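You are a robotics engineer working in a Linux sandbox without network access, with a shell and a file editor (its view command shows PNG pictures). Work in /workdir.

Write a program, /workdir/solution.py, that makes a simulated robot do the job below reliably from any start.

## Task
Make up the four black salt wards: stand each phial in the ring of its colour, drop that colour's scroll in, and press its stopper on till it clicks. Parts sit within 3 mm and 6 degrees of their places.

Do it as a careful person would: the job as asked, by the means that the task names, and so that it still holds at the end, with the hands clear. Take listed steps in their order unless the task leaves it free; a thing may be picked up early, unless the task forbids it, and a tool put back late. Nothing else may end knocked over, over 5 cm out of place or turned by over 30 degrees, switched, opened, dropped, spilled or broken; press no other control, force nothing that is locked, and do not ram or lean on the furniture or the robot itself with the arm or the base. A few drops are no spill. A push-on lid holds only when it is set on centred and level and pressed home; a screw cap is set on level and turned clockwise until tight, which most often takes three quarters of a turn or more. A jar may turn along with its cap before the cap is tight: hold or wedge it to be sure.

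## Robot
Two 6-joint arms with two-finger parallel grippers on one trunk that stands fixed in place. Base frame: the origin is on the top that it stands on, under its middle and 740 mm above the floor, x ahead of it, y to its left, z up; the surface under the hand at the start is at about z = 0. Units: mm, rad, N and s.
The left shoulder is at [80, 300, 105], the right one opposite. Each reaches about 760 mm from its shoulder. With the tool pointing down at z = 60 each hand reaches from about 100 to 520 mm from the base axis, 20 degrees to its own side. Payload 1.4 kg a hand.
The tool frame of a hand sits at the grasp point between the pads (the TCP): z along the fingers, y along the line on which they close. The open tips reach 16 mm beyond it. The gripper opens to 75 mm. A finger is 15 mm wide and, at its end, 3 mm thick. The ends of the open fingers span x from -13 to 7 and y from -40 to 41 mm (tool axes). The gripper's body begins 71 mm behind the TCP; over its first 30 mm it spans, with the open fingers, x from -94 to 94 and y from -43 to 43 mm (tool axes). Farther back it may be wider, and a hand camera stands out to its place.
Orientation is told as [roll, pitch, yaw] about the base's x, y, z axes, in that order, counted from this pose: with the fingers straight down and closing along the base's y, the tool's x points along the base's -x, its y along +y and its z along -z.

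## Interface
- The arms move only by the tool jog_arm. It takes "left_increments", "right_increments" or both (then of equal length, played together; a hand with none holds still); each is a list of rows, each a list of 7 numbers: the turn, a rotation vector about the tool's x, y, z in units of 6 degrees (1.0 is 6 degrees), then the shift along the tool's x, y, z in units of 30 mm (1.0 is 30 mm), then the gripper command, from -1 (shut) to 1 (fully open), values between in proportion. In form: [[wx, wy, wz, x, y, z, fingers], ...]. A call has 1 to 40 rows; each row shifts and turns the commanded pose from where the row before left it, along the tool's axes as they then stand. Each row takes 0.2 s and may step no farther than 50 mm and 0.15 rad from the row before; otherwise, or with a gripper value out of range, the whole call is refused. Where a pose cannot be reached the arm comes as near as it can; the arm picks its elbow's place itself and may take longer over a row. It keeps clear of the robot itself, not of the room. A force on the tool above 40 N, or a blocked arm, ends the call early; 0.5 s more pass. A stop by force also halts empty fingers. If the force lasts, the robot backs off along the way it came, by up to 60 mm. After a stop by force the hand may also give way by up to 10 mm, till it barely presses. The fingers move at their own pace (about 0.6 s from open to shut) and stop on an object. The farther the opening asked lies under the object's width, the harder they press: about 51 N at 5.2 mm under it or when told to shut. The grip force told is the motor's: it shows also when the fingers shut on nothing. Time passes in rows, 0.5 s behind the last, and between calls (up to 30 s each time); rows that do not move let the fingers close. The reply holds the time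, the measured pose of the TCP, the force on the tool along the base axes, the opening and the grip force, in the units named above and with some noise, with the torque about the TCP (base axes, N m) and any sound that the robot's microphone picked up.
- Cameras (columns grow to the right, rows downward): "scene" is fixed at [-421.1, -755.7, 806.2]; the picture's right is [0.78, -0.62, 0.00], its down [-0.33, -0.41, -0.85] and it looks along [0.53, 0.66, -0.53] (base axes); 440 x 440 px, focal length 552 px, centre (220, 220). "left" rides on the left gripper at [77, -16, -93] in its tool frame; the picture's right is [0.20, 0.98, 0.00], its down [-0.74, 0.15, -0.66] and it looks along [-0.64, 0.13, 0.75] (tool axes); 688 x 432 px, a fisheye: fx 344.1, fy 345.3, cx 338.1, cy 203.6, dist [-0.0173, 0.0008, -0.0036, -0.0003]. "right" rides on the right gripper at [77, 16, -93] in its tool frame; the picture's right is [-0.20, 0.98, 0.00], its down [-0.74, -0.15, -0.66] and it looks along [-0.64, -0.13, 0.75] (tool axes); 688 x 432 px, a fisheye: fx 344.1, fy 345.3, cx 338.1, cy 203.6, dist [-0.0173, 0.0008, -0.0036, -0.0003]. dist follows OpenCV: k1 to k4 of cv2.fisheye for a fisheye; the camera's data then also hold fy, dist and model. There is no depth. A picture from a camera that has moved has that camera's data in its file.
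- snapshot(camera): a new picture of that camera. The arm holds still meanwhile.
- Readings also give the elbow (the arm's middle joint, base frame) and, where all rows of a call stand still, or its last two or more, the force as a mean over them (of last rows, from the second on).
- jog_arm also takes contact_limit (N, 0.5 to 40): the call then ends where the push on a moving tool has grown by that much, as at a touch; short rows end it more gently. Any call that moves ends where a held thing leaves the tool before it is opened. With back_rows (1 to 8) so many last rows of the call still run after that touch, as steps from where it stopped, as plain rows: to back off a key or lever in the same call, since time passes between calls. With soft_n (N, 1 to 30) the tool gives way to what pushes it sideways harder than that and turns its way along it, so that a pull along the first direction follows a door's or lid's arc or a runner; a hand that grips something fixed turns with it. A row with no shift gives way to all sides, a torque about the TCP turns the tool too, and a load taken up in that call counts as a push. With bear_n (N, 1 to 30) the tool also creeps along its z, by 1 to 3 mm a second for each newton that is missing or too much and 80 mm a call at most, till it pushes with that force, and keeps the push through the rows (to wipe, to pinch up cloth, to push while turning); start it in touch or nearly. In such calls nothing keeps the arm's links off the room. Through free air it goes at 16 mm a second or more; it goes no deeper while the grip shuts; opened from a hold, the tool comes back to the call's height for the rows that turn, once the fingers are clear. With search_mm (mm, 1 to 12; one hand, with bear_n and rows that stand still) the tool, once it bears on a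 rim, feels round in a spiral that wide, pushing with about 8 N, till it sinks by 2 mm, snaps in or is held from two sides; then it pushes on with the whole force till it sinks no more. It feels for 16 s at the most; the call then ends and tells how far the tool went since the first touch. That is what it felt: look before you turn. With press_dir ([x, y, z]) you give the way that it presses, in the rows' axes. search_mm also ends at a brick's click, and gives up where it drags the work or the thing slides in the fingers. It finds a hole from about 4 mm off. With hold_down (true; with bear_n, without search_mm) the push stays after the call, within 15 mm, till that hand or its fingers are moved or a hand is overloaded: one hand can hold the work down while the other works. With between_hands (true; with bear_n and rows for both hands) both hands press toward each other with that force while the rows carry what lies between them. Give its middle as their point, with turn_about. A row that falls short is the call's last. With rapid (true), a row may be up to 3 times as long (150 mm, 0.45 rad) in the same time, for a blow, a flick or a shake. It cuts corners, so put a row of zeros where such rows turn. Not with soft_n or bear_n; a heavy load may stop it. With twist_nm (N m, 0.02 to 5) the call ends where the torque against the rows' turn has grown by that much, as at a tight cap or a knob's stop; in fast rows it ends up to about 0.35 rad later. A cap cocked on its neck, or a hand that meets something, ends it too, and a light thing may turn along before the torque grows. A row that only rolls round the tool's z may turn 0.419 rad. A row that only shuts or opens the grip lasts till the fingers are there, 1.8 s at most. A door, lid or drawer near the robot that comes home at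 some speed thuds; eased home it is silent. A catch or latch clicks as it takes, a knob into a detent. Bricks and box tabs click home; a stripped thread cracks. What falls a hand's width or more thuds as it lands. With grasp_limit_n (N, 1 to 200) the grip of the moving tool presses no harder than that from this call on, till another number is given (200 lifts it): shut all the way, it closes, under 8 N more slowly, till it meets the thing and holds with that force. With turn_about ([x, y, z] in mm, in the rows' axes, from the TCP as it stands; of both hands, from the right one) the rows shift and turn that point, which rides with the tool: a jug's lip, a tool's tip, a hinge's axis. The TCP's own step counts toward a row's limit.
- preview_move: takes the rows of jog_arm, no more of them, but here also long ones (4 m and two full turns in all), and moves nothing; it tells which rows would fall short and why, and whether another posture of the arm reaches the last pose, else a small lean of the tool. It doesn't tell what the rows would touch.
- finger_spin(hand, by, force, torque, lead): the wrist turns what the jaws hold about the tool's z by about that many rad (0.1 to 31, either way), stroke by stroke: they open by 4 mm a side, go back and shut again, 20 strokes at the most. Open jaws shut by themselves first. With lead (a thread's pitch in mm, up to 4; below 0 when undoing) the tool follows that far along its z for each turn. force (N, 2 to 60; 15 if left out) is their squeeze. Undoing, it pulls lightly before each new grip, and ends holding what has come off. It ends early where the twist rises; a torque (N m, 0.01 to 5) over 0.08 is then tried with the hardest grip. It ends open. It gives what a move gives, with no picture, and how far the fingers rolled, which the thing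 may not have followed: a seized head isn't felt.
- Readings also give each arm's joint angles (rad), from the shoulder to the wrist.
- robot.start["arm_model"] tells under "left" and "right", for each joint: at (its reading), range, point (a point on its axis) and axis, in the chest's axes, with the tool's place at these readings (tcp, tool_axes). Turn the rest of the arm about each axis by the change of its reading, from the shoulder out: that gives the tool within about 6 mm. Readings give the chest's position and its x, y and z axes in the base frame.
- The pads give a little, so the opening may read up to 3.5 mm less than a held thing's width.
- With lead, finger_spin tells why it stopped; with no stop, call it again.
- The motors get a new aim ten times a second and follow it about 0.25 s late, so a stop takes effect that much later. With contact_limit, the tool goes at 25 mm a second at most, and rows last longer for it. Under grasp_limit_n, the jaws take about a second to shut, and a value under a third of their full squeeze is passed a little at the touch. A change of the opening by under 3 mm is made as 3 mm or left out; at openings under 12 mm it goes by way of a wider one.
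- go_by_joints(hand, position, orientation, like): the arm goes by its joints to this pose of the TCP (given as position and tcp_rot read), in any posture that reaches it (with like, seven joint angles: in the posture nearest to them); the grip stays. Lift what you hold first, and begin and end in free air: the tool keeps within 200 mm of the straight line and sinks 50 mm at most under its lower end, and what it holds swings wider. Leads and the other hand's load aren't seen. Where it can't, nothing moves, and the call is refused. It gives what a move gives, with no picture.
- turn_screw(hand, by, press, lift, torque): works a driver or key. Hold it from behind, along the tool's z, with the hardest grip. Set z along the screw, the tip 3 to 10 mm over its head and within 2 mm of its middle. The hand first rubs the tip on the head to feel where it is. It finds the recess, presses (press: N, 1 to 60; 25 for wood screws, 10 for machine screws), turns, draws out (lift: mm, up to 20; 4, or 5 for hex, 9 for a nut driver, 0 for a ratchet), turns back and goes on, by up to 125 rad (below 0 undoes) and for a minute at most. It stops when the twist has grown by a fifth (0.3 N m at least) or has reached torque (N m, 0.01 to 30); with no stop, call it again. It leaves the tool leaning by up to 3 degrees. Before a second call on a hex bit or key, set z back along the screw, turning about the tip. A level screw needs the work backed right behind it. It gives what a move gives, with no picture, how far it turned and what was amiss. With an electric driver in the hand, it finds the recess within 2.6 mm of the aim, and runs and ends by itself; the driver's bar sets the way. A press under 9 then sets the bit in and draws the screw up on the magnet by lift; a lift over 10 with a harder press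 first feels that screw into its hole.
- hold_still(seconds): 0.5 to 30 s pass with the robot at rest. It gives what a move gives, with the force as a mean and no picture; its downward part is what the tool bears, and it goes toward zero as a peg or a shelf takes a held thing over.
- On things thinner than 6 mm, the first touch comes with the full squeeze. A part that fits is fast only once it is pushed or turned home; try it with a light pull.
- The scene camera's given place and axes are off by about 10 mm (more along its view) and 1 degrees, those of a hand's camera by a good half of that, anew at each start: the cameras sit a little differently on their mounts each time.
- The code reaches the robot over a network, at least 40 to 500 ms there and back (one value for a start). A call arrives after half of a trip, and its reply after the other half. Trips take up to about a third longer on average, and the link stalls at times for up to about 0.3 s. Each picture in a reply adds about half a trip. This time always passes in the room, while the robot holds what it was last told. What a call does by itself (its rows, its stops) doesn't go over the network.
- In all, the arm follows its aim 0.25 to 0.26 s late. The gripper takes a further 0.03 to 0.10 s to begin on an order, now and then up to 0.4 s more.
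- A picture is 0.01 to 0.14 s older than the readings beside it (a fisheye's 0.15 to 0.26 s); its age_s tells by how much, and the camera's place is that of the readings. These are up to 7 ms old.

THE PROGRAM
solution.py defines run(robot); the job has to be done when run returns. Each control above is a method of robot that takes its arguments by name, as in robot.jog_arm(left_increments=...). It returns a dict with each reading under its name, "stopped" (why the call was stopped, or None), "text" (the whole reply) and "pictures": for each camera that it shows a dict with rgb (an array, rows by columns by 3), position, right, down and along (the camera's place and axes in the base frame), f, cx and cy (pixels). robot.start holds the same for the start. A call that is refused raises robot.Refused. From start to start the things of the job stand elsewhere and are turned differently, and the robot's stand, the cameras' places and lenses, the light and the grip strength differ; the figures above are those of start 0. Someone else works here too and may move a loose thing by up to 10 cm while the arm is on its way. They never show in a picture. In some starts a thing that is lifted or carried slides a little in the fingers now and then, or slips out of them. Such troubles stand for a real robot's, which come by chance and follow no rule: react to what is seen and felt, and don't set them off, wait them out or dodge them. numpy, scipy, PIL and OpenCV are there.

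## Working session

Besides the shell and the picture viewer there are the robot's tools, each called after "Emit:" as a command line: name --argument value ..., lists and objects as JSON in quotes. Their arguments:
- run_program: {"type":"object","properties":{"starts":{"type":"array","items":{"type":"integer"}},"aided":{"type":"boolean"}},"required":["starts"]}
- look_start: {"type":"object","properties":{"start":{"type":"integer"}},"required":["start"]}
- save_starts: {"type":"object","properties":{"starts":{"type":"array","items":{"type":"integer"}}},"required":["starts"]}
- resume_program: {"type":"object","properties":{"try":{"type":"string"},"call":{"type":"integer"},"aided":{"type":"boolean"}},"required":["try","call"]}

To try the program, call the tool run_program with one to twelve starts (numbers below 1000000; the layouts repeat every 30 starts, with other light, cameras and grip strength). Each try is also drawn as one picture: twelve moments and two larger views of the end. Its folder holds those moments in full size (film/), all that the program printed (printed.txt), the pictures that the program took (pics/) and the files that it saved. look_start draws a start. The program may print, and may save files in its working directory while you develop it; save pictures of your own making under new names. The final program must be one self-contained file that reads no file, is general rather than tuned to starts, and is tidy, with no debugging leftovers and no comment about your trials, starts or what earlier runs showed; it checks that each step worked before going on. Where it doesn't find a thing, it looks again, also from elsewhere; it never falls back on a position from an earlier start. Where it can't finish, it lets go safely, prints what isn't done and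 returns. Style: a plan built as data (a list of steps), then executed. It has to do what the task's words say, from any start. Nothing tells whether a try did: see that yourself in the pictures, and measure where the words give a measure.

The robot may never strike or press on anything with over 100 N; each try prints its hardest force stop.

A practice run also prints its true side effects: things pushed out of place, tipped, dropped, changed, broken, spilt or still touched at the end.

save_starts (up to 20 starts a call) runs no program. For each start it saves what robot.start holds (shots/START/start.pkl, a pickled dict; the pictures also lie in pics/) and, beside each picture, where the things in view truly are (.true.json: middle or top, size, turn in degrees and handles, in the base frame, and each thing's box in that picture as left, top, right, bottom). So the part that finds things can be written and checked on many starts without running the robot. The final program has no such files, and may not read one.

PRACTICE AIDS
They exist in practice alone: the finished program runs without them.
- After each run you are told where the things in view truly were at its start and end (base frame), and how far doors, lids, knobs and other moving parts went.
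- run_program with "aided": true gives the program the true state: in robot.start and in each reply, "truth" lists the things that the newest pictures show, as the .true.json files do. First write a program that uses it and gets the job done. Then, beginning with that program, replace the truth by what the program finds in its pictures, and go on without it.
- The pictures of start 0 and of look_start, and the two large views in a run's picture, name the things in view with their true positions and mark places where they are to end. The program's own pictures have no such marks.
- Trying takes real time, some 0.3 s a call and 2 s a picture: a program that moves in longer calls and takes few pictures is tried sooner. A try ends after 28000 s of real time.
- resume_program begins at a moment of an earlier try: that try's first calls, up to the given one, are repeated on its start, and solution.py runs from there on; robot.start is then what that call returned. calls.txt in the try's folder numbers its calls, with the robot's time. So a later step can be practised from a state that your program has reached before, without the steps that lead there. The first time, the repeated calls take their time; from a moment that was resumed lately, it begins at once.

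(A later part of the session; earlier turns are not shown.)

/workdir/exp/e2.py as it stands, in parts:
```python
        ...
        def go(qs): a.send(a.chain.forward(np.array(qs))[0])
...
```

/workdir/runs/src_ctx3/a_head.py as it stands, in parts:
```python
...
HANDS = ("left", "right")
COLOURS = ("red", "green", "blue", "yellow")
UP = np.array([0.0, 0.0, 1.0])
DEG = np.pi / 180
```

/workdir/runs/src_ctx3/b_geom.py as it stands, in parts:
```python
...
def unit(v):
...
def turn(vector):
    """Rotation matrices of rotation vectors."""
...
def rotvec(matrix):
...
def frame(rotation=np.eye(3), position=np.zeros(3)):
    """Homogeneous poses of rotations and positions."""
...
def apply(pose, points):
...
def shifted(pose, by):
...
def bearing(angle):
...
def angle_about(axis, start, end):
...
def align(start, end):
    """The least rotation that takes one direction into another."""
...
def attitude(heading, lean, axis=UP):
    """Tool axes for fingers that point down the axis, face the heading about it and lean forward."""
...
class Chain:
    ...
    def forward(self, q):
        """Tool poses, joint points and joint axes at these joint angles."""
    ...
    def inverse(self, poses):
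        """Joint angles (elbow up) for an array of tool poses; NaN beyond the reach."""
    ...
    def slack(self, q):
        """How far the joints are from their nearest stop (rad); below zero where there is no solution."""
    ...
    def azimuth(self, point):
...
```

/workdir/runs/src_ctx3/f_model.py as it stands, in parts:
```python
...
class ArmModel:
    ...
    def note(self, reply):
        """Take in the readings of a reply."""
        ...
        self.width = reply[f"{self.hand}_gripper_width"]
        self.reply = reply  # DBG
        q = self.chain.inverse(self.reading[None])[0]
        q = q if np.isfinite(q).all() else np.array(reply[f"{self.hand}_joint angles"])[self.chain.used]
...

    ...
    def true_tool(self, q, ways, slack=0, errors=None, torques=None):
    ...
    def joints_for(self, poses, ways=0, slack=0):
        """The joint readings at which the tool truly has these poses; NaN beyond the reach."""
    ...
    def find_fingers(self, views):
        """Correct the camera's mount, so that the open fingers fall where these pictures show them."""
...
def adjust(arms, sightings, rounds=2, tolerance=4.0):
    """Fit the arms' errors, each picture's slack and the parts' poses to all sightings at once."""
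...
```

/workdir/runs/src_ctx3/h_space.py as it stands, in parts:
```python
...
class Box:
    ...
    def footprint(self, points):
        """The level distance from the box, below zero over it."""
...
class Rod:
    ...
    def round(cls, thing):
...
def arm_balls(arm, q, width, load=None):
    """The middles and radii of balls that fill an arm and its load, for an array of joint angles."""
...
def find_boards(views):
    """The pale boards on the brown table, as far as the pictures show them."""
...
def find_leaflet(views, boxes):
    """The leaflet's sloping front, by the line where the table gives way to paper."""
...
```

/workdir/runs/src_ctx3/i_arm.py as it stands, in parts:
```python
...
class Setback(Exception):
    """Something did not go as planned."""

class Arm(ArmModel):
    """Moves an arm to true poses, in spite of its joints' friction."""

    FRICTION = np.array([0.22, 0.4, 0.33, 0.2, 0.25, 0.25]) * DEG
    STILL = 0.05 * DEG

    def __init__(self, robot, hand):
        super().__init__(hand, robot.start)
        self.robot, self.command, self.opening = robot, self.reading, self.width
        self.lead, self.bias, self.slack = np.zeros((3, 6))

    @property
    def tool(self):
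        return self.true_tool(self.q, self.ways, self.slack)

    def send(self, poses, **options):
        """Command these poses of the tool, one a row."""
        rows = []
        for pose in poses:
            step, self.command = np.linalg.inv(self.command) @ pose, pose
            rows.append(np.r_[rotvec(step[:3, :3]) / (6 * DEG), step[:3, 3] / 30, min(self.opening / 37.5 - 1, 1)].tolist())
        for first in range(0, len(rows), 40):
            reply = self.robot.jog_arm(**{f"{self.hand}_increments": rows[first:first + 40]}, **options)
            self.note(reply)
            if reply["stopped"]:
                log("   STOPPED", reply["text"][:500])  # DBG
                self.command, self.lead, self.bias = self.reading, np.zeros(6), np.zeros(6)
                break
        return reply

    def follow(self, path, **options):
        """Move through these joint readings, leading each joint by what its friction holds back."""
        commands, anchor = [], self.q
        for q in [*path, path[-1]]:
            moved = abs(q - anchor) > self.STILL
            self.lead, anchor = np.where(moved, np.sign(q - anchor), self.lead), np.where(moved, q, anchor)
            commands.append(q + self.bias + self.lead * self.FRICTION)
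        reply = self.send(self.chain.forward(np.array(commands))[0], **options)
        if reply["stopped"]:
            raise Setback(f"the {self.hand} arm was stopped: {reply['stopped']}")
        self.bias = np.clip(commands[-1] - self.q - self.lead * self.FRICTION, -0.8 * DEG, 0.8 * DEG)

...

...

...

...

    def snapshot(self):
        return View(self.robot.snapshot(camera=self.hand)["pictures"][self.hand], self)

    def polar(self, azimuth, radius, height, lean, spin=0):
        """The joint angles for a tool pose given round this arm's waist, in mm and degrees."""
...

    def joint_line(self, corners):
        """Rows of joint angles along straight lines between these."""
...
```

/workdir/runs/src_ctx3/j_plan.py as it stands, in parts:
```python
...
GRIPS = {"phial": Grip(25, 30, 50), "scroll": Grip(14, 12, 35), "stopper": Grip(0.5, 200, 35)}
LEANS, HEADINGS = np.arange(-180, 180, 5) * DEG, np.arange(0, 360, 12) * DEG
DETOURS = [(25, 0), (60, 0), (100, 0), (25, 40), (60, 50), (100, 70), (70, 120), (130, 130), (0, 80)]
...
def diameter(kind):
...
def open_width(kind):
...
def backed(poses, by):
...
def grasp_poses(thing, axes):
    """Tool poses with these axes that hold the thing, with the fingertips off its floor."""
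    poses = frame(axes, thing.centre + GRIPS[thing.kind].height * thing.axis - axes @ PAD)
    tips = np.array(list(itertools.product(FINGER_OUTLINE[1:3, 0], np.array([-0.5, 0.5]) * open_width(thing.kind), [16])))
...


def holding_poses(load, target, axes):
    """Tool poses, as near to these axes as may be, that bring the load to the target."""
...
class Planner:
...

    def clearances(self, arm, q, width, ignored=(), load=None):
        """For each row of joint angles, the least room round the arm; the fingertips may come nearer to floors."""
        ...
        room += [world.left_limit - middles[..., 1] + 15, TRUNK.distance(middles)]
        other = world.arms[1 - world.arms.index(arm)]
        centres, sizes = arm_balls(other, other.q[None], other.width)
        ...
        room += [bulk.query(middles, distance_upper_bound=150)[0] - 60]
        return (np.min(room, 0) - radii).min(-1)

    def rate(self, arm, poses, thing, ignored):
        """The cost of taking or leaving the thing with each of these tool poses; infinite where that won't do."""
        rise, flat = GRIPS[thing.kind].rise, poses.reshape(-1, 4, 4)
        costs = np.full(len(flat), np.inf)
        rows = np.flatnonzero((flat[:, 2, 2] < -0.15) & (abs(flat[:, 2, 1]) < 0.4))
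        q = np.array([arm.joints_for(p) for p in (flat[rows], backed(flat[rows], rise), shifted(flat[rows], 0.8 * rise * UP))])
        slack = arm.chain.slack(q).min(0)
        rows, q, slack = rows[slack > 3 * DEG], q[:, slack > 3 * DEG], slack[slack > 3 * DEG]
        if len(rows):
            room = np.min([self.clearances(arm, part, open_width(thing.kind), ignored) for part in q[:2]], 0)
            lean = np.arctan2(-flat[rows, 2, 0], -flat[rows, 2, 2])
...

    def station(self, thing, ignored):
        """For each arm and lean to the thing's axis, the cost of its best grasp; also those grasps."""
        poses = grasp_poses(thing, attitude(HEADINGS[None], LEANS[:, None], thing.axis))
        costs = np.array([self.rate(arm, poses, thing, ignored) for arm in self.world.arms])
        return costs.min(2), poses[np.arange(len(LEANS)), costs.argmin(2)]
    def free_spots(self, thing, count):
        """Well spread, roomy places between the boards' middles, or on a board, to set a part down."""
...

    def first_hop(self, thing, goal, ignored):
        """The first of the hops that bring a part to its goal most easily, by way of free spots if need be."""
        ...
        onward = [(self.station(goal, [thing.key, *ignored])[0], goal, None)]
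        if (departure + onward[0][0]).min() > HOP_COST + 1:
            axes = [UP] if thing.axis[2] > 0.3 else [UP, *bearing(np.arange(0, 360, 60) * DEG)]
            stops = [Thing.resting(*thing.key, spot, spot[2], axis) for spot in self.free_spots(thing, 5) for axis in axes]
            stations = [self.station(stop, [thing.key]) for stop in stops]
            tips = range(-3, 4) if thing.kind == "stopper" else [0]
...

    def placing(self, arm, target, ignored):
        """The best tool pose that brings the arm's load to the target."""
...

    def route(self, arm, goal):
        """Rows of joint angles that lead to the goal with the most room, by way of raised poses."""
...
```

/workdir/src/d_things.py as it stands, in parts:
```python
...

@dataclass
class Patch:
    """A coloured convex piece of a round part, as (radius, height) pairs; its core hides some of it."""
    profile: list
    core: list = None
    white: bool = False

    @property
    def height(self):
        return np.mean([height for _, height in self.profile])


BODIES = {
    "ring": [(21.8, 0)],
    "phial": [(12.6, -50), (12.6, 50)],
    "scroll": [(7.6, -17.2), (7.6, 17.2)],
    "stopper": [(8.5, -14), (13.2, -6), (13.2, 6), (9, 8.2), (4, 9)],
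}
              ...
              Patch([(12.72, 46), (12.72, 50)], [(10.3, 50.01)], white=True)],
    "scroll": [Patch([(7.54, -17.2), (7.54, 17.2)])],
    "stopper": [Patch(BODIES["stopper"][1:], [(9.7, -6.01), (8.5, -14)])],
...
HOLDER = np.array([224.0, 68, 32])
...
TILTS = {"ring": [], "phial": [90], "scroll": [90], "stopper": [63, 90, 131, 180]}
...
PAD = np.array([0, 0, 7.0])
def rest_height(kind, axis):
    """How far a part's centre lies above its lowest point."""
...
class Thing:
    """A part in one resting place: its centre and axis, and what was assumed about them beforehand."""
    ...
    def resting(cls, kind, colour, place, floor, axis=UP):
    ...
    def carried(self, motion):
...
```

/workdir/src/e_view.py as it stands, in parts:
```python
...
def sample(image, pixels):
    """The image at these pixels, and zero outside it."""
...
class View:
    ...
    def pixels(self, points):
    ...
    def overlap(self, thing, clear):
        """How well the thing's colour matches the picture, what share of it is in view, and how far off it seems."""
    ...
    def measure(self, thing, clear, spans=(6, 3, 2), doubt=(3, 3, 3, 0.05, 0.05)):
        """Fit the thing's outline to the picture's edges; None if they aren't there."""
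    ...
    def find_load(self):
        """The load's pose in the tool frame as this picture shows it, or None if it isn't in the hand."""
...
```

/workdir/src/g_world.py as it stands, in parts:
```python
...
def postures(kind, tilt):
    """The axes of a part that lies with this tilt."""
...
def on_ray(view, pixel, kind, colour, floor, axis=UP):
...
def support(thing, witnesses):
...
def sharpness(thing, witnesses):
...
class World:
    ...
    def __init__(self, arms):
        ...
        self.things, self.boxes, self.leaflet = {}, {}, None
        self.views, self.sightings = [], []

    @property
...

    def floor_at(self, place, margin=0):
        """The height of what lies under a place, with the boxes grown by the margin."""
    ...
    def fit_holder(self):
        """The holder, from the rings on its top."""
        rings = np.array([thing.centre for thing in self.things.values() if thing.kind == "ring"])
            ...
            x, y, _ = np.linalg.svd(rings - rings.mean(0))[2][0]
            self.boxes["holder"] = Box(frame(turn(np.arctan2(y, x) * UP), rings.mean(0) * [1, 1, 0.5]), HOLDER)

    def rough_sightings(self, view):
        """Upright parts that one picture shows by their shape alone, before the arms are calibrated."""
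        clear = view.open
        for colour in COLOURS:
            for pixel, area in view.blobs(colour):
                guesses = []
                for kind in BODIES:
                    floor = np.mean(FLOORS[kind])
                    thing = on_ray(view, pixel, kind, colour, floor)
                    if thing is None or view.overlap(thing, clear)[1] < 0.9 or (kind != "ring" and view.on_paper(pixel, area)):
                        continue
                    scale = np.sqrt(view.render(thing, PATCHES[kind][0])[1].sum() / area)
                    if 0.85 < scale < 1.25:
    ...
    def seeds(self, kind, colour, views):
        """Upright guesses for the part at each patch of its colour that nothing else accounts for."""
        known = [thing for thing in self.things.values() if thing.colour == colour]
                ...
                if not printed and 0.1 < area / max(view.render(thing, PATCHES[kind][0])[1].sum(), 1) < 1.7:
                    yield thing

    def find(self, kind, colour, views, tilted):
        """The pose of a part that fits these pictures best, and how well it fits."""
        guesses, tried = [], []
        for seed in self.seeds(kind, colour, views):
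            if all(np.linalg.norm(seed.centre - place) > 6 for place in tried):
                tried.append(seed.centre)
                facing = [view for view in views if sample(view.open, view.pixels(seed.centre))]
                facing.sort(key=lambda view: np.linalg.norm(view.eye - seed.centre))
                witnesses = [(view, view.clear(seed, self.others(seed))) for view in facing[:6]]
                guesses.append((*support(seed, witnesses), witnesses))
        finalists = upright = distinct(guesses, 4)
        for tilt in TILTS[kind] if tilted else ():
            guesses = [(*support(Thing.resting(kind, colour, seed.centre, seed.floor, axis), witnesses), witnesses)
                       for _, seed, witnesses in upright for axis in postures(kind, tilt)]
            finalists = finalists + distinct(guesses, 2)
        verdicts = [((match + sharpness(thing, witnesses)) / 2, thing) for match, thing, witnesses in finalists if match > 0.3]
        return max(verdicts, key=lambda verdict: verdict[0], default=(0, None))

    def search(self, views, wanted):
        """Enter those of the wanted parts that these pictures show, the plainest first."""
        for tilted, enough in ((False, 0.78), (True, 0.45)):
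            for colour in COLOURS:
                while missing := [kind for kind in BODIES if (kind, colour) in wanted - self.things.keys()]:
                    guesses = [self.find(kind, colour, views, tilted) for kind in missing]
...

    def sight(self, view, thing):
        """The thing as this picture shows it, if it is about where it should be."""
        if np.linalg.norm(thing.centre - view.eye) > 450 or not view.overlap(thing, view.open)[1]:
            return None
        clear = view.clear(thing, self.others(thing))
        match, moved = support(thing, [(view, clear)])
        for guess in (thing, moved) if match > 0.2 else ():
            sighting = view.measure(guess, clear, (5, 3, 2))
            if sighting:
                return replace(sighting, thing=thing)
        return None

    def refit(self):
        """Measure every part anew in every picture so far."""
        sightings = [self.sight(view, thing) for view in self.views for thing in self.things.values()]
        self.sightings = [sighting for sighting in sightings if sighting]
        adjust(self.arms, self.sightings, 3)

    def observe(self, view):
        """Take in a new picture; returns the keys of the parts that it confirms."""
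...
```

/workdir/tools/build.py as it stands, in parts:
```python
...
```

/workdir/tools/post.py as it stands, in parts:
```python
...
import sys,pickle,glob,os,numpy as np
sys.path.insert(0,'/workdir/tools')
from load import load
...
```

```bash
cd /workdir && cat > /tmp/e4.py <<'E'
import sys; sys.path.insert(0,'/workdir/tools')
from ed import *
rep('d_things.py','[(7.54, -17.2), (7.54, 17.2)]','[(7.75, -17.2), (7.75, 17.2)]')
rep('d_things.py','[(7.6, -17.2), (7.6, 17.2)]','[(7.8, -17.2), (7.8, 17.2)]')
rep('f_model.py','''        self.reply = reply  # DBG
''','''        self.force = np.linalg.norm(reply[f"{self.hand}_contact_force"])
        self.reply = reply  # DBG
''')
between('i_arm.py','class Arm(ArmModel):','    def snapshot(self):','''class Arm(ArmModel):
    """Moves an arm to true poses, in spite of its joints' softness and friction."""

    STIFFNESS = np.array([80, 80, 80, 10, 10, 10])
    FRICTION = np.array([0.22, 0.4, 0.33, 0.2, 0.25, 0.25]) * DEG
    STILL = 0.05 * DEG

    def __init__(self, robot, hand):
        super().__init__(hand, robot.start)
        self.robot, self.command, self.opening = robot, self.reading, self.width
        self.lead, self.slack = np.zeros((2, 6))

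    @property
    def tool(self):
        return self.true_tool(self.q, self.ways, self.slack)

    def send(self, poses, **options):
        """Command these poses of the tool, one a row; returns the last reply."""
        rows = []
        for pose in poses:
            step, self.command = np.linalg.inv(self.command) @ pose, pose
            rows.append(np.r_[rotvec(step[:3, :3]) / (6 * DEG), step[:3, 3] / 30, min(self.opening / 37.5 - 1, 1)].tolist())
        for first in range(0, len(rows), 40):
            reply = self.robot.jog_arm(**{f"{self.hand}_increments": rows[first:first + 40]}, **options)
            self.note(reply)
            if "reach" in reply["text"] or "sound" in reply["text"] or reply["stopped"]: log("   TEXT", [l for l in reply["text"].splitlines() if not l.startswith(("left_", "right_", "chest", "head")) and "joints allow" not in l])  # DBG
            if reply["stopped"]:
                self.command, self.lead = self.reading, np.zeros(6)
                raise Setback(f"the {self.hand} arm was stopped: {reply['stopped']}")
        return reply

    def follow(self, path, touching=False):
        """Move through these joint readings, leading each joint by what its friction holds back."""
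        commands, anchor = [], self.q
        for q in [*path, path[-1]]:
            moved = abs(q - anchor) > self.STILL
            self.lead, anchor = np.where(moved, np.sign(q - anchor), self.lead), np.where(moved, q, anchor)
            commands.append(q + self.lead * self.FRICTION)
        self.send(self.chain.forward(np.array(commands))[0])
        if not touching:
            if self.force > 8 and np.linalg.norm((self.reading - self.command)[:3, 3]) > 14:
                raise Setback(f"something is in the {self.hand} arm's way")
            # Count the remaining error towards the command, so that the next move makes up for it.
            self.command = self.chain.forward(commands[-1] + 0.6 * (self.q - path[-1]))[0]

    def line(self, start, end, pace=10):
        """Joint readings along the straight way between two true poses, so many mm a row."""
        shift, twist = end[:3, 3] - start[:3, 3], rotvec(end[:3, :3] @ start[:3, :3].T)
        shares = np.linspace(0, 1, int(max(np.linalg.norm(shift) / pace, np.linalg.norm(twist) / 0.06)) + 2)[1:, None]
        path = self.joints_for(frame(turn(shares * twist) @ start[:3, :3], start[:3, 3] + shares * shift), self.ways, self.slack)
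        if self.chain.slack(path).min() < 0:
            raise Setback(f"a move is beyond the {self.hand} arm's reach")
        return path

    def move(self, pose, pace=10, touching=False):
        """Move the tool straight to a true pose."""
        path = self.line(self.tool, pose, pace)
        ways = np.where(abs(path - self.q) > self.STILL, np.sign(path - self.q), self.ways)
        self.follow(path - self.errors[2] * (ways - self.ways), touching)

    def miss(self, pose):
        """How far the lower end of the load, or else the tool, is from where this pose has it."""
        point = self.load.centre - self.load.axis * rest_height(self.load.kind, UP) if self.load else np.zeros(3)
        return apply(self.tool, point) - apply(pose, point)

    def settle(self, pose, tolerance):
        """Come down to a true pose with a run-up in every joint, again and again until it is met."""
        for _ in range(7):
            if np.linalg.norm(self.miss(pose) * [1, 1, 0.25]) < tolerance:
                break
            end, above = self.joints_for(np.array([pose, shifted(pose, 7 * UP)]), self.ways, self.slack)
            if self.chain.slack(np.array([end, above])).min() < 0:
                raise Setback(f"a move is beyond the {self.hand} arm's reach")
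            run_up = above - end
            run_up[[0, 4, 5]] = -0.7 * DEG
            end -= self.errors[2] * (-np.sign(run_up) - self.ways)
            self.follow(end + np.array([1, 1, 0.75, 0.5, 0.25, 0])[:, None] * run_up)
            log("      miss", (self.miss(pose) @ turn(self.chain.azimuth(pose[:3, 3]) * UP)).round(1))  # DBG

    def bear(self, q, force):
        """Press the load straight down with this force, from these joint readings; returns the robot's reply."""
        tool, points, axes = self.chain.forward(q + self.errors[0])
        torques = np.cross(axes, apply(tool, self.load.centre) - points) @ UP * -force / 1000
        start = self.chain.inverse(self.command[None])[0]
        path = np.linspace(start, q + self.lead * self.FRICTION + torques / self.STIFFNESS, 7)[1:]
        if self.chain.slack(path).min() < 0:
            raise Setback(f"the {self.hand} arm cannot press here")
        return self.send(self.chain.forward(np.vstack([path, path[-1:]]))[0])

    def grip(self, opening, force=200):
        self.opening = opening
        self.send([self.command], grasp_limit_n=force)

''')
# world
rep('g_world.py','''        self.views, self.sightings = [], []
''','''        self.views, self.sightings, self.last_seen = [], [], {}
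''')
rep('g_world.py','''    def floor_at(self''','''    def forget(self, key):
        if key in self.things:
            self.last_seen[key] = self.things.pop(key).centre

    def floor_at(self''')
rep('g_world.py','''                    yield thing

    def find(''','''                    yield thing, view, pixel

    def find(''')
rep('g_world.py','"""Upright guesses for the part at each patch of its colour that nothing else accounts for."""','"""Each patch of the part\'s colour that nothing else accounts for: an upright guess, the view and the pixel."""')
between('g_world.py','        guesses, tried = [], []','    def search(','''        guesses, tried = [], []
        for seed, origin, pixel in self.seeds(kind, colour, views):
            if all(np.linalg.norm(seed.centre - place) > 6 for place in tried):
                tried.append(seed.centre)
                facing = [view for view in views if sample(view.open, view.pixels(seed.centre))]
                facing.sort(key=lambda view: np.linalg.norm(view.eye - seed.centre))
                witnesses = [(view, view.clear(seed, self.others(seed))) for view in facing[:6]]
                guesses.append((*support(seed, witnesses), witnesses, origin, pixel))
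        finalists = upright = distinct(guesses, 4)
        for tilt in TILTS[kind] if tilted else ():
            guesses = []
            for (_, seed, witnesses, origin, pixel), axis in itertools.product(upright, postures(kind, tilt)):
                thing = Thing.resting(kind, colour, seed.centre, seed.floor, axis)
                if kind == "phial":
                    thing = on_ray(origin, pixel, kind, colour, self.floor_at(seed.centre), axis) or thing
                guesses.append((*support(thing, witnesses), witnesses))
            finalists = finalists + distinct(guesses, 2)
        verdicts = [((match + sharpness(thing, witnesses)) / 2, thing) for match, thing, witnesses, *_ in finalists if match > 0.3]
        return max(verdicts, key=lambda verdict: verdict[0], default=(0, None))

''')
rep('g_world.py','''    def search(self, views, wanted):''','''    def search(self, views, wanted, least=0.45):''')
rep('g_world.py','((False, 0.78), (True, 0.45))','((False, 0.78), (True, least))')
between('g_world.py','    def sight(self, view, thing):','    def refit(','''    def sight(self, view, thing):
        """The thing as this picture shows it, if it is about where it should be."""
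        if np.linalg.norm(thing.centre - view.eye) > 450 or unit(thing.centre - view.eye) @ view.pose[:3, 2] < 0.5:
            return None
        clear = view.clear(thing, self.others(thing))
        if view.overlap(thing, clear)[1] < 0.15:
            mouth_near = thing.kind == "phial" and np.linalg.norm(thing.centre + 50 * thing.axis - view.eye) < 220
            sighting = view.measure(thing, clear, (4, 2, 2), (2, 2, 0.3, 0.01, 0.01)) if mouth_near else None
            return sighting if sighting and sighting.quality > 0.55 else None
        match, moved = support(thing, [(view, clear)])
        for guess in (thing, moved) if match > 0.2 else ():
            sighting = view.measure(guess, clear, (4, 2.5, 2))
            if sighting:
                return replace(sighting, thing=thing)
        return None

''')
# planner
between('j_plan.py','@dataclass\nclass Grip:','LEANS, HEADINGS','''@dataclass
class Grip:
    """How a kind of part is held: where along its axis, how far along the fingers, how hard, and from how far."""
    height: float
    depth: float
    force: float
    rise: float


GRIPS = {"phial": Grip(25, 7, 30, 50), "scroll": Grip(14, 7, 12, 35), "stopper": Grip(0.5, 10, 200, 35)}
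''')
rep('j_plan.py','''    poses = frame(axes, thing.centre + GRIPS[thing.kind].height * thing.axis - axes @ PAD)''','''    grip = GRIPS[thing.kind]
    poses = frame(axes, thing.centre + grip.height * thing.axis - grip.depth * axes[..., 2])''')
E
python3 /tmp/e4.py
cat > src/k_job.py <<'E'
# ---------------------------------------------------------------- the job

# Tool poses round each arm's waist: azimuth, radius, height, lean and spin.
SURVEY = {
    "right": [(0, 320, 160, 10, 0), (-35, 320, 160, 10, 0), (-65, 170, 150, 0, -10), (-25, 150, 150, 0, 0),
              (15, 150, 150, 0, 0), (50, 150, 150, 0, 10), (75, 170, 150, 0, -45), (55, 320, 160, 10, 0),
              (25, 330, 160, 10, 40), (25, 340, 130, 0, -20), (-5, 340, 160, 10, 0), (0, 300, 170, 30, 0),
              (-30, 220, 170, 10, 0)],
    "left": [(0, 338, 170, 12, 0), (-5, 300, 170, 10, 35), (-8, 200, 160, 0, 45), (-15, 190, 160, 0, -10),
             (-50, 190, 160, 0, 0), (-70, 190, 160, 0, 40), (-55, 300, 170, 10, 0), (-30, 320, 170, 10, -40),
             (-25, 300, 180, 30, 0), (-10, 260, 170, 10, 40)],
}
PARKED = {"left": (0, 150, 230, 25, 0), "right": (-45, 150, 230, 25, 0)}


@dataclass
class Fit:
    """How a kind of part is put in: into what, how deep, how exactly, and at what height its centre ends."""
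    taker: str
    entry: float
    tolerance: float
    height: float


FITS = {"phial": Fit("ring", 22, 0.6, 60), "scroll": Fit("phial", 14, 1.1, 80), "stopper": Fit("phial", 8, 0.8, 116)}
ASIDE = [(0, 0), (0, 0), (1.2, 0), (-1.2, 0), (0, 1), (0, -1), (2.4, 0), (-2.4, 0)]
PRESSES = (10, 18, 25, 31)


class Job:
    def __init__(self, robot):
        self.arms = [Arm(robot, hand) for hand in HANDS]
        self.world = World(self.arms)
        self.planner = Planner(self.world)

    # Moving and looking

    def park(self, arm):
        q = arm.polar(*PARKED[arm.hand])
        if abs(arm.q - q).max() > 5 * DEG:
            arm.follow(self.planner.route(arm, q))

    def travel(self, arm, pose):
        self.park(self.arms[1 - self.arms.index(arm)])
        arm.slack = np.zeros(6)
        arm.follow(self.planner.route(arm, arm.joints_for(pose[None])[0]))

    def look(self, arm):
        """Take a picture and take in what it shows; returns the keys of the parts that it confirms."""
        view = arm.snapshot()
        if arm.load:
            view.load = view.find_load()
            if not view.load:
                raise Setback(f"the {arm.load} does not show in the hand")
            arm.load = view.load
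        seen = self.world.observe(view)
        arm.slack = view.slack
        return seen

    def survey(self):
        world = self.world
        for arm in reversed(self.arms):
            views = []
            for pose in SURVEY[arm.hand]:
                arm.follow(arm.joint_line([arm.q, arm.polar(*pose)]))
                views.append(arm.snapshot())
            arm.follow(arm.joint_line([arm.q, arm.polar(*PARKED[arm.hand])]))
            found = arm.find_fingers(views)
            log("fingers", found, (arm.mount - arm.told_mount)[:3, 3].round(1))  # DBG
            world.views += views
        world.calibrate()
        world.boxes = find_boards(world.views)
        world.leaflet = find_leaflet(world.views, world.boxes.values())
        world.search(world.views, set(itertools.product(BODIES, COLOURS)))
        world.fit_holder()
        world.refit()
        world.refit()
        world.fit_holder()

    def tour(self, place):
        """Take pictures of a place from several sides, then of the whole table; yields the pictures so far."""
        views = []
        stops = [] if place is None else self.planner.vantages(place)[:4]
        stops += [(arm, arm.true_tool(arm.polar(*pose), 0)) for arm in reversed(self.arms) for pose in SURVEY[arm.hand]]
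        for arm, pose in stops:
            if self.planner.roomy(arm, pose):
                self.travel(arm, pose)
                self.look(arm)
                views.append(self.world.views[-1])
                yield views

    def locate(self, key):
        """A part's pose; if that isn't known, the part is looked for."""
        world = self.world
        if key not in world.things:
            log("  locate", key, world.last_seen.get(key))  # DBG
            for views in self.tour(world.last_seen.get(key)):
                world.search(views[-6:], {key}, 0.45 if len(views) > 2 else 0.7)
                if key in world.things:
                    world.measure_in(views[-6:], world.things[key])
                    break
            else:
                raise Setback(f"the {key[1]} {key[0]} is nowhere to be seen")
        return world.things[key]

    def locate_holder(self):
        """Find the holder anew by its rings, and with it all that stands in it."""
        world = self.world
        holder = world.boxes.pop("holder", None)
        riders = [thing for thing in world.things.values()
                  if thing.kind == "ring" or (holder and holder.footprint(thing.centre) < 0)]
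        place = np.mean([thing.centre for thing in riders], 0) if riders else None
        log("  locate holder", place)  # DBG
        if holder:
            world.boxes["unsure"] = Box(holder.pose, holder.size + [200, 200, 190])
        for thing in riders:
            world.forget(thing.key)
        try:
            for views in self.tour(place):
                world.search(views[-6:], {("ring", colour) for colour in COLOURS}, 0.55)
                world.carry_along(riders)
                if world.fit_holder():
                    return
            raise Setback("the holder is nowhere to be seen")
        finally:
            world.boxes.pop("unsure", None)

    # Handling a part

    def goal(self, kind, colour):
        """Where a part is to be let go."""
        if "holder" not in self.world.boxes:
            self.locate_holder()
        taker = self.world.things[FITS[kind].taker, colour]
        mouth = taker.centre + taker.axis * BODIES[taker.kind][-1][1]
        return Thing(kind, colour, mouth + UP * (rest_height(kind, UP) - FITS[kind].entry))

    def pick(self, hop):
        arm, grip, world, key = hop.arm, GRIPS[hop.thing.kind], self.world, hop.thing.key
        arm.opening = open_width(hop.thing.kind)
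        self.travel(arm, backed(hop.grasp, grip.rise))
        if key not in self.look(arm):
            world.forget(key)
            raise Setback(f"the {hop.thing} is not where it was")
        thing = world.things[key]
        thing = Thing(*key, thing.centre, thing.axis * np.sign(thing.axis @ hop.thing.axis))
        grasp = grasp_poses(thing, align(hop.thing.axis, thing.axis) @ hop.grasp[:3, :3])
        log("   grasp shift", (grasp - hop.grasp)[:3, 3].round(1), "at", grasp[:3, 3].round(1), thing.state.round(2))  # DBG
        if np.linalg.norm((grasp - hop.grasp)[:3, 3]) > 12:
            raise Setback(f"the {thing} has shifted")
        for share in (0.6, 0.3, 0.12):
            arm.move(backed(grasp, share * grip.rise))
        arm.move(grasp, touching=True)
        log("   at grasp", (arm.miss(grasp) @ grasp[:3, :3]).round(1))  # DBG
        world.forget(key)
        arm.grip(0, grip.force)
        log("   gripped", arm.width, arm.reply[f"{arm.hand}_grip_force"], (arm.miss(grasp) @ grasp[:3, :3]).round(1))  # DBG
        if not -5 < arm.width - diameter(thing.kind) < 2:
            raise Setback(f"the fingers missed the {thing}")
        load = thing.carried(np.linalg.inv(arm.tool))
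        arm.load = Thing(*key, load.centre * [1, 0, 1], unit(load.axis * [1, 0, 1]))
        arm.move(shifted(arm.tool, 0.8 * grip.rise * UP))
        self.look(arm)

    def release(self, arm):
        """Let the load go and back away from it; returns where it was left."""
        left, arm.load = arm.load.carried(arm.tool), None
        self.world.last_seen[left.key] = left.centre
        arm.grip(open_width(left.kind))
        arm.move(backed(arm.tool, GRIPS[left.kind].rise))
        return left

    def set_down(self, arm, target):
        """Leave the load on a free spot."""
        pose = self.planner.placing(arm, target)
        self.travel(arm, shifted(pose, 0.8 * GRIPS[target.kind].rise * UP))
        self.look(arm)
        pose = holding_poses(arm.load, target, pose[:3, :3])
        for gap in (14, 6):
            arm.move(shifted(pose, gap * UP))
        arm.move(shifted(pose, -UP), 3, touching=True)
        log("   set down", arm.miss(pose).round(1), arm.force)  # DBG
        self.release(arm)
        self.look(arm)
        self.world.search(self.world.views[-1:], {target.key}, 0.7)

    def fetch(self, kind, colour):
        """Take a part in a hand that can bring it to its goal."""
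        for _ in range(5):
            target = self.goal(kind, colour)
            arm = next((arm for arm in self.arms if arm.load), None)
            if arm is None:
                thing = self.locate((kind, colour))
                ends = (1, -1) if kind == "scroll" and not thing.upright else (1,)
                hop = min((self.planner.first_hop(Thing(kind, colour, thing.centre, end * thing.axis), target)
                           for end in ends), key=lambda hop: hop.cost)
                if not np.isfinite(hop.cost):
                    self.world.forget(thing.key)
                    raise Setback(f"no grasp brings the {thing} to its place")
                self.pick(hop)
                if hop.final:
                    return hop.arm
                self.set_down(hop.arm, hop.target)
            elif self.planner.placing(arm, target, None) is not None:
                return arm
            else:
                self.set_down(arm, self.planner.refuge(arm))
        raise Setback(f"the {colour} {kind} won't come to lie well")

    def insert(self, arm):
        """Lower the load into its opening, aiming a little aside if it catches; returns the tool's pose for its goal."""
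        (kind, colour), fit = arm.load.key, FITS[arm.load.kind]
        pose = self.planner.placing(arm, self.goal(kind, colour))
        hover = shifted(pose, (fit.entry + 16) * UP)
        afar = backed(hover, 50)
        self.travel(arm, afar if self.planner.roomy(arm, afar, 5) else hover)
        seen = self.look(arm)
        for aside in ASIDE:
            for gap in (12, 4):
                if (fit.taker, colour) not in seen and gap == 4:
                    self.locate_holder()
                    raise Setback(f"the {colour} {fit.taker} was not where it had been")
                pose = holding_poses(arm.load, self.goal(kind, colour), pose[:3, :3])
                pose = shifted(pose, turn(arm.chain.azimuth(pose[:3, 3]) * UP) @ [*aside, 0])
                log("   line up", arm.miss(pose).round(1), "lean", round(np.arccos(-pose[2, 2]) / DEG), self.goal(kind, colour).centre.round(1))  # DBG
                if gap == 12:
                    arm.move(shifted(pose, (fit.entry + gap) * UP))
                    seen |= self.look(arm)
            arm.settle(shifted(pose, (fit.entry + 4) * UP), fit.tolerance)
            arm.move(shifted(arm.tool, -(arm.miss(pose)[2] - fit.entry + 8) * UP), 4, touching=True)
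            log("   entering", aside, (arm.miss(pose) @ turn(arm.chain.azimuth(pose[:3, 3]) * UP) - fit.entry * UP).round(1), round(arm.force, 1))  # DBG
            if arm.miss(pose)[2] < fit.entry - 3:
                return pose
            arm.move(shifted(pose, (fit.entry + 12) * UP))
            self.look(arm)
        raise Setback(f"the {arm.load} won't go into the {fit.taker}")

    def in_place(self, arm, kind, colour):
        """Whether a picture, from here or from farther back, shows the part in its place."""
        world, taker = self.world, self.world.things[FITS[kind].taker, colour]
        centre = taker.centre + taker.axis * (FITS[kind].height - taker.centre[2])
        world.things[kind, colour] = Thing(kind, colour, centre, taker.axis, [0.8, 0.8, 0.8, 0.015, 0.015, 0.01])
        for views in itertools.chain([None], itertools.islice(self.tour(centre), 3)):
            if views is None:
                self.look(arm)
            view, thing = world.views[-1], world.things[kind, colour]
            match, share, _ = view.overlap(thing, view.open)
            log("   in place?", round(match, 2), round(share, 2), (thing.centre - centre).round(1), thing.axis.round(3), [s.misfit for s in world.sightings if s.view is view and s.thing is thing])  # DBG
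            if match > 0.3 and share > 0.4 and np.linalg.norm(thing.centre - centre) < 4:
                return True
        world.forget((kind, colour))
        return False

    # The steps

    def stand(self, arm, pose):
        arm.move(shifted(arm.tool, -(arm.miss(pose)[2] - 0.5) * UP), 5, touching=True)
        log("   down", arm.miss(pose).round(1), round(arm.force, 1))  # DBG
        if arm.miss(pose)[2] > 8:
            raise Setback(f"the {arm.load} jams in its ring")

    def drop(self, arm, pose):
        arm.move(shifted(arm.tool, -arm.miss(pose)[2] * UP), 5, touching=True)
        log("   down", arm.miss(pose).round(1), round(arm.force, 1))  # DBG

    def press(self, arm, pose):
        q = arm.line(arm.tool, shifted(arm.tool, -arm.miss(pose)[2] * UP))[-1]
        clicked = False
        for force in PRESSES:
            reply = arm.bear(q, force)
            clicked = "click" in reply["text"]
            log("   bear", force, arm.miss(pose).round(1), reply[f"{arm.hand}_contact_force"], reply[f"{arm.hand}_ft_torque"], arm.width, (rotvec(arm.tool[:3, :3] @ pose[:3, :3].T) / DEG).round(1), clicked)  # DBG
            if clicked:
                break
        arm.bear(q, 0)
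        log("   eased", arm.miss(pose).round(1), round(arm.force, 1))  # DBG
        if not clicked:
            raise Setback(f"the {arm.load} did not click")

    def carry_out(self, step):
        arm = self.fetch(step.kind, step.colour)
        getattr(self, step.action)(arm, self.insert(arm))
        self.release(arm)
        if not self.in_place(arm, step.kind, step.colour):
            raise Setback(f"the {step.colour} {step.kind} is not in its place")

    def recover(self):
        """After a setback: give up a part that is no longer held, and get the hands into free air."""
        for arm in self.arms:
            if arm.load and not arm.width > diameter(arm.load.kind) - 5:
                self.world.last_seen[arm.load.key], arm.load = arm.tool[:3, 3], None
            if arm.load is None and arm.opening == 0:
                arm.grip(diameter("stopper") + 18)
            if arm.tool[2, 3] < 140:
                arm.move(shifted(arm.tool, 35 * UP) if arm.load else backed(arm.tool, 40), touching=True)

    def let_go(self):
        """Set down whatever is still in a hand."""
        for arm in self.arms:
            if arm.load:
                self.set_down(arm, self.planner.refuge(arm))
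E
cat > src/z_run.py <<'E'
# ---------------------------------------------------------------- the plan

@dataclass(frozen=True)
class Step:
    action: str
    kind: str
    colour: str


PLAN = [Step(action, kind, colour) for action, kind in (("stand", "phial"), ("drop", "scroll"), ("press", "stopper"))
        for colour in COLOURS]
ROUNDS, ATTEMPTS = 2, 4


def attempt(robot, task, *arguments):
    """Run a task; tells whether it got to its end."""
    try:
        task(*arguments)
    except (Setback, robot.Refused) as trouble:
        print(f"setback: {trouble}")
        log("  SETBACK", trouble)  # DBG
        return False
    return True


def run(robot):
    robot = Recorder(robot)  # DBG
    try: main(robot)  # DBG
    except Exception: import traceback; log(traceback.format_exc()); print(traceback.format_exc())  # DBG
    finally: robot.save()  # DBG
def main(robot):  # DBG
    job, left = Job(robot), list(PLAN)
    job.survey()
    for step in PLAN * ROUNDS:
        if step is not next((other for other in left if other.colour == step.colour), None):
            continue
        for _ in range(ATTEMPTS):
            log(step.action, step.colour, len(robot.calls))  # DBG
            if attempt(robot, job.carry_out, step):
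                left.remove(step)
                break
            attempt(robot, job.recover)
        attempt(robot, job.let_go)
    for arm in job.arms:
        attempt(robot, job.park, arm)
    for step in left:
        print(f"not done: {step.action} the {step.colour} {step.kind}")
    log("LEFT", left)  # DBG
E
cat > /tmp/e5.py <<'E'
import sys; sys.path.insert(0,'/workdir/tools')
from ed import *
rep('g_world.py','''        """The holder, from the rings on its top."""''','''        """Enter the holder, from the rings on its top; tells whether they are all known."""''')
rep('g_world.py','''rings.mean(0) * [1, 1, 0.5]), HOLDER)
''','''rings.mean(0) * [1, 1, 0.5]), HOLDER)
        return "holder" in self.boxes

    def carry_along(self, riders):
        """Enter parts that have moved as one body, once two of them have been found again."""
        pairs = [(old.centre, self.things[old.key].centre) for old in riders if old.key in self.things]
        if len(pairs) > 1:
            (first, first_now), (last, last_now) = pairs[0], pairs[-1]
            if abs(np.linalg.norm(last - first) - np.linalg.norm(last_now - first_now)) < 4:
                rotation = turn(angle_about(UP, last - first, last_now - first_now) * UP)
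                motion = frame(rotation, (first_now - rotation @ first) * [1, 1, 0])
                for old in riders:
                    self.things.setdefault(old.key, Thing(*old.key, apply(motion, old.centre)))
''')
rep('g_world.py','''    def observe(self, view):''','''    def measure_in(self, views, thing):
        """Measure a newly found part in these pictures."""
        self.sightings += [sighting for view in views if (sighting := self.sight(view, thing))]
        adjust(self.arms, self.sightings)

    def observe(self, view):''')
between('j_plan.py','    def first_hop(','        if (departure','''    def first_hop(self, thing, goal):
        """The first of the hops that bring a part to its goal most easily, by way of free spots if need be."""
        departure, grasps = self.station(thing)
        onward = [(self.station(goal)[0], goal, None)]
''')
rep('j_plan.py','self.station(stop, [thing.key])','self.station(stop)')
rep('j_plan.py','def station(self, thing, ignored):','def station(self, thing):')
rep('j_plan.py','self.rate(arm, poses, thing, ignored)','self.rate(arm, poses, thing)')
rep('j_plan.py','def rate(self, arm, poses, thing, ignored):','def rate(self, arm, poses, thing):')
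rep('j_plan.py','''        costs = np.full(len(flat), np.inf)
''','''        costs = np.full(len(flat), np.inf)
        ignored = [key for key, other in self.world.things.items() if other.colour == thing.colour
                   and (key == thing.key or np.linalg.norm((other.centre - thing.centre)[:2]) < 10)]
''')
between('j_plan.py','    def placing(','    def route(','''    def placings(self, arm, target):
        """The cost of the best tool pose that brings the arm's load to the target, and that pose."""
        pose = holding_poses(arm.load, target, arm.tool[:3, :3])
        axes = turn(np.arange(0, 360, 6)[:, None] * DEG * target.axis) @ pose[:3, :3]
        poses = frame(axes, target.centre - axes @ arm.load.centre)
        costs = self.rate(arm, poses, target)
        return costs.min(), poses[costs.argmin()]

    def placing(self, arm, target, *optional):
        cost, pose = self.placings(arm, target)
        if np.isfinite(cost):
            return pose
        if optional:
            return None
        raise Setback(f"there is no room to put the {target}")

    def refuge(self, arm):
        """The easiest way to leave the arm's load on a free spot."""
        axes = [UP, *bearing(np.arange(0, 360, 45) * DEG)]
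        stops = [Thing.resting(*arm.load.key, spot, spot[2], axis) for spot in self.free_spots(arm.load, 8) for axis in axes]
        return min(stops, key=lambda stop: self.placings(arm, stop)[0] + 30 * (not stop.upright))

    def roomy(self, arm, pose, room=15):
        """Whether the arm reaches this pose with room to spare, once the other arm is out of the way."""
        q = arm.joints_for(pose[None])
        return arm.chain.slack(q)[0] > 3 * DEG and self.clearances(arm, q, arm.opening, load=arm.load, alone=True)[0] > room

    def vantages(self, place):
        """Arms and tool poses from which a camera has a good view of a place, the handiest first."""
        found = []
        for arm, spin in itertools.product(self.world.arms, (0, 45, -45)):
            heading, radius = arm.chain.azimuth(place) + spin * DEG, np.linalg.norm((place - arm.chain.base)[:2])
            for back, height, lean in ((50, 150, 10), (90, 170, 15), (70, 220, 15), (150, 200, 25), (220, 240, 25)):
                pose = frame(attitude(heading, lean * DEG), place * [1, 1, 0] - back * bearing(heading) + height * UP)
                if self.roomy(arm, pose):
                    found.append((np.linalg.norm((pose - arm.tool)[:3, 3]) + radius + back + abs(spin), arm, pose))
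                    break
        return [(arm, pose) for _, arm, pose in sorted(found, key=lambda vantage: vantage[0])]

''')
rep('j_plan.py','ignored=(), load=None):','ignored=(), load=None, alone=False):')
between('j_plan.py','        other = world.arms[1 - world.arms.index(arm)]','        return (np.min(room, 0)','''        if not alone:
            other = world.arms[1 - world.arms.index(arm)]
            centres, sizes = arm_balls(other, other.q[None], other.width)
            bulk = cKDTree(np.vstack([centres[0, sizes > 15], other.tool[None, :3, 3]]))
            room += [bulk.query(middles, distance_upper_bound=150)[0] - 60]
''')
rep('j_plan.py','open_width(thing.kind), ignored) for part','open_width(thing.kind), ignored, alone=True) for part')
E
python3 /tmp/e5.py && python3 tools/build.py tools/rec.py
```

```text
1773 lines
```

```bash
cd /workdir && cat > /tmp/e6.py <<'E'
import sys; sys.path.insert(0,'/workdir/tools')
from ed import *
between('k_job.py','    def look(self, arm):','        seen = self.world.observe(view)','''    def look(self, arm, strict=False):
        """Take a picture and take in what it shows; returns the keys of the parts that it confirms."""
        view = arm.snapshot()
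        if arm.load:
            load = view.find_load()
            if strict and not load:
                raise Setback(f"the {arm.load} does not show in the hand")
            arm.load = view.load = load or arm.load
''')
between('k_job.py','    def tour(self, place):','    def locate(','''    def tour(self, place):
        """Take pictures of a place from several sides, then of the whole table; yields the latest ones."""
        views = []
        stops = [] if place is None else self.planner.vantages(place)[:4]
        stops += [(arm, shifted(arm.true_tool(arm.polar(*pose), 0), arm.overhang * UP))
                  for arm in reversed(self.arms) for pose in SURVEY[arm.hand]]
        for arm, pose in stops:
            if self.planner.roomy(arm, pose):
                self.travel(arm, pose)
                self.look(arm)
                views.append(self.world.views[-1])
                yield views[-6:]

''')
rep('k_job.py','world.search(views[-6:], {key}','world.search(views, {key}')
rep('k_job.py','world.measure_in(views[-6:],','world.measure_in(views,')
between('k_job.py','    def locate_holder(self):','    # Handling a part','''    def locate_holder(self):
        """Find the holder anew by its rings, and with it all that stands in it."""
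        world = self.world
        riders = [thing for thing in world.things.values() if thing.kind == "ring" or world.floor_at(thing.centre) == HOLDER[2]]
        log("  locate holder")  # DBG
        for views in self.tour(np.mean([thing.centre for thing in riders], 0) if riders else None):
            world.boxes.pop("holder", None)
            for thing in riders:
                world.forget(thing.key)
            world.search(views, {("ring", colour) for colour in COLOURS}, 0.55)
            world.carry_along(riders)
            if world.fit_holder():
                return
        raise Setback("the holder is nowhere to be seen")

''')
rep('k_job.py','''        arm.move(shifted(arm.tool, 0.8 * grip.rise * UP))
        self.look(arm)''','''        arm.move(shifted(arm.tool, 0.8 * grip.rise * UP))
        self.look(arm, strict=True)''')
rep('k_job.py','seen |= self.look(arm)','seen |= self.look(arm, strict=True)')
rep('k_job.py','''            arm.move(shifted(pose, (fit.entry + 12) * UP))
            self.look(arm)
''','''            arm.move(shifted(pose, (fit.entry + 20) * UP))
''')
rep('i_arm.py','''    def send(self''','''    @property
    def overhang(self):
        """About how far the load hangs below the fingertips."""
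        return 2 * np.linalg.norm(self.load.centre) + 10 if self.load else 0

    def send(self''')
rep('j_plan.py','back * bearing(heading) + height * UP)','back * bearing(heading) + (height + arm.overhang) * UP)')
rep('z_run.py','''        for _ in range(ATTEMPTS):''','''        for number in range(ATTEMPTS):''')
rep('z_run.py','''            attempt(robot, job.recover)
        attempt(robot, job.let_go)
''','''            attempt(robot, job.recover)
            if number % 2:
                attempt(robot, job.let_go)
''')
E
python3 /tmp/e6.py && python3 tools/build.py tools/rec.py && cp solution.py runs/sol011.py
```

```text
1772 lines
```

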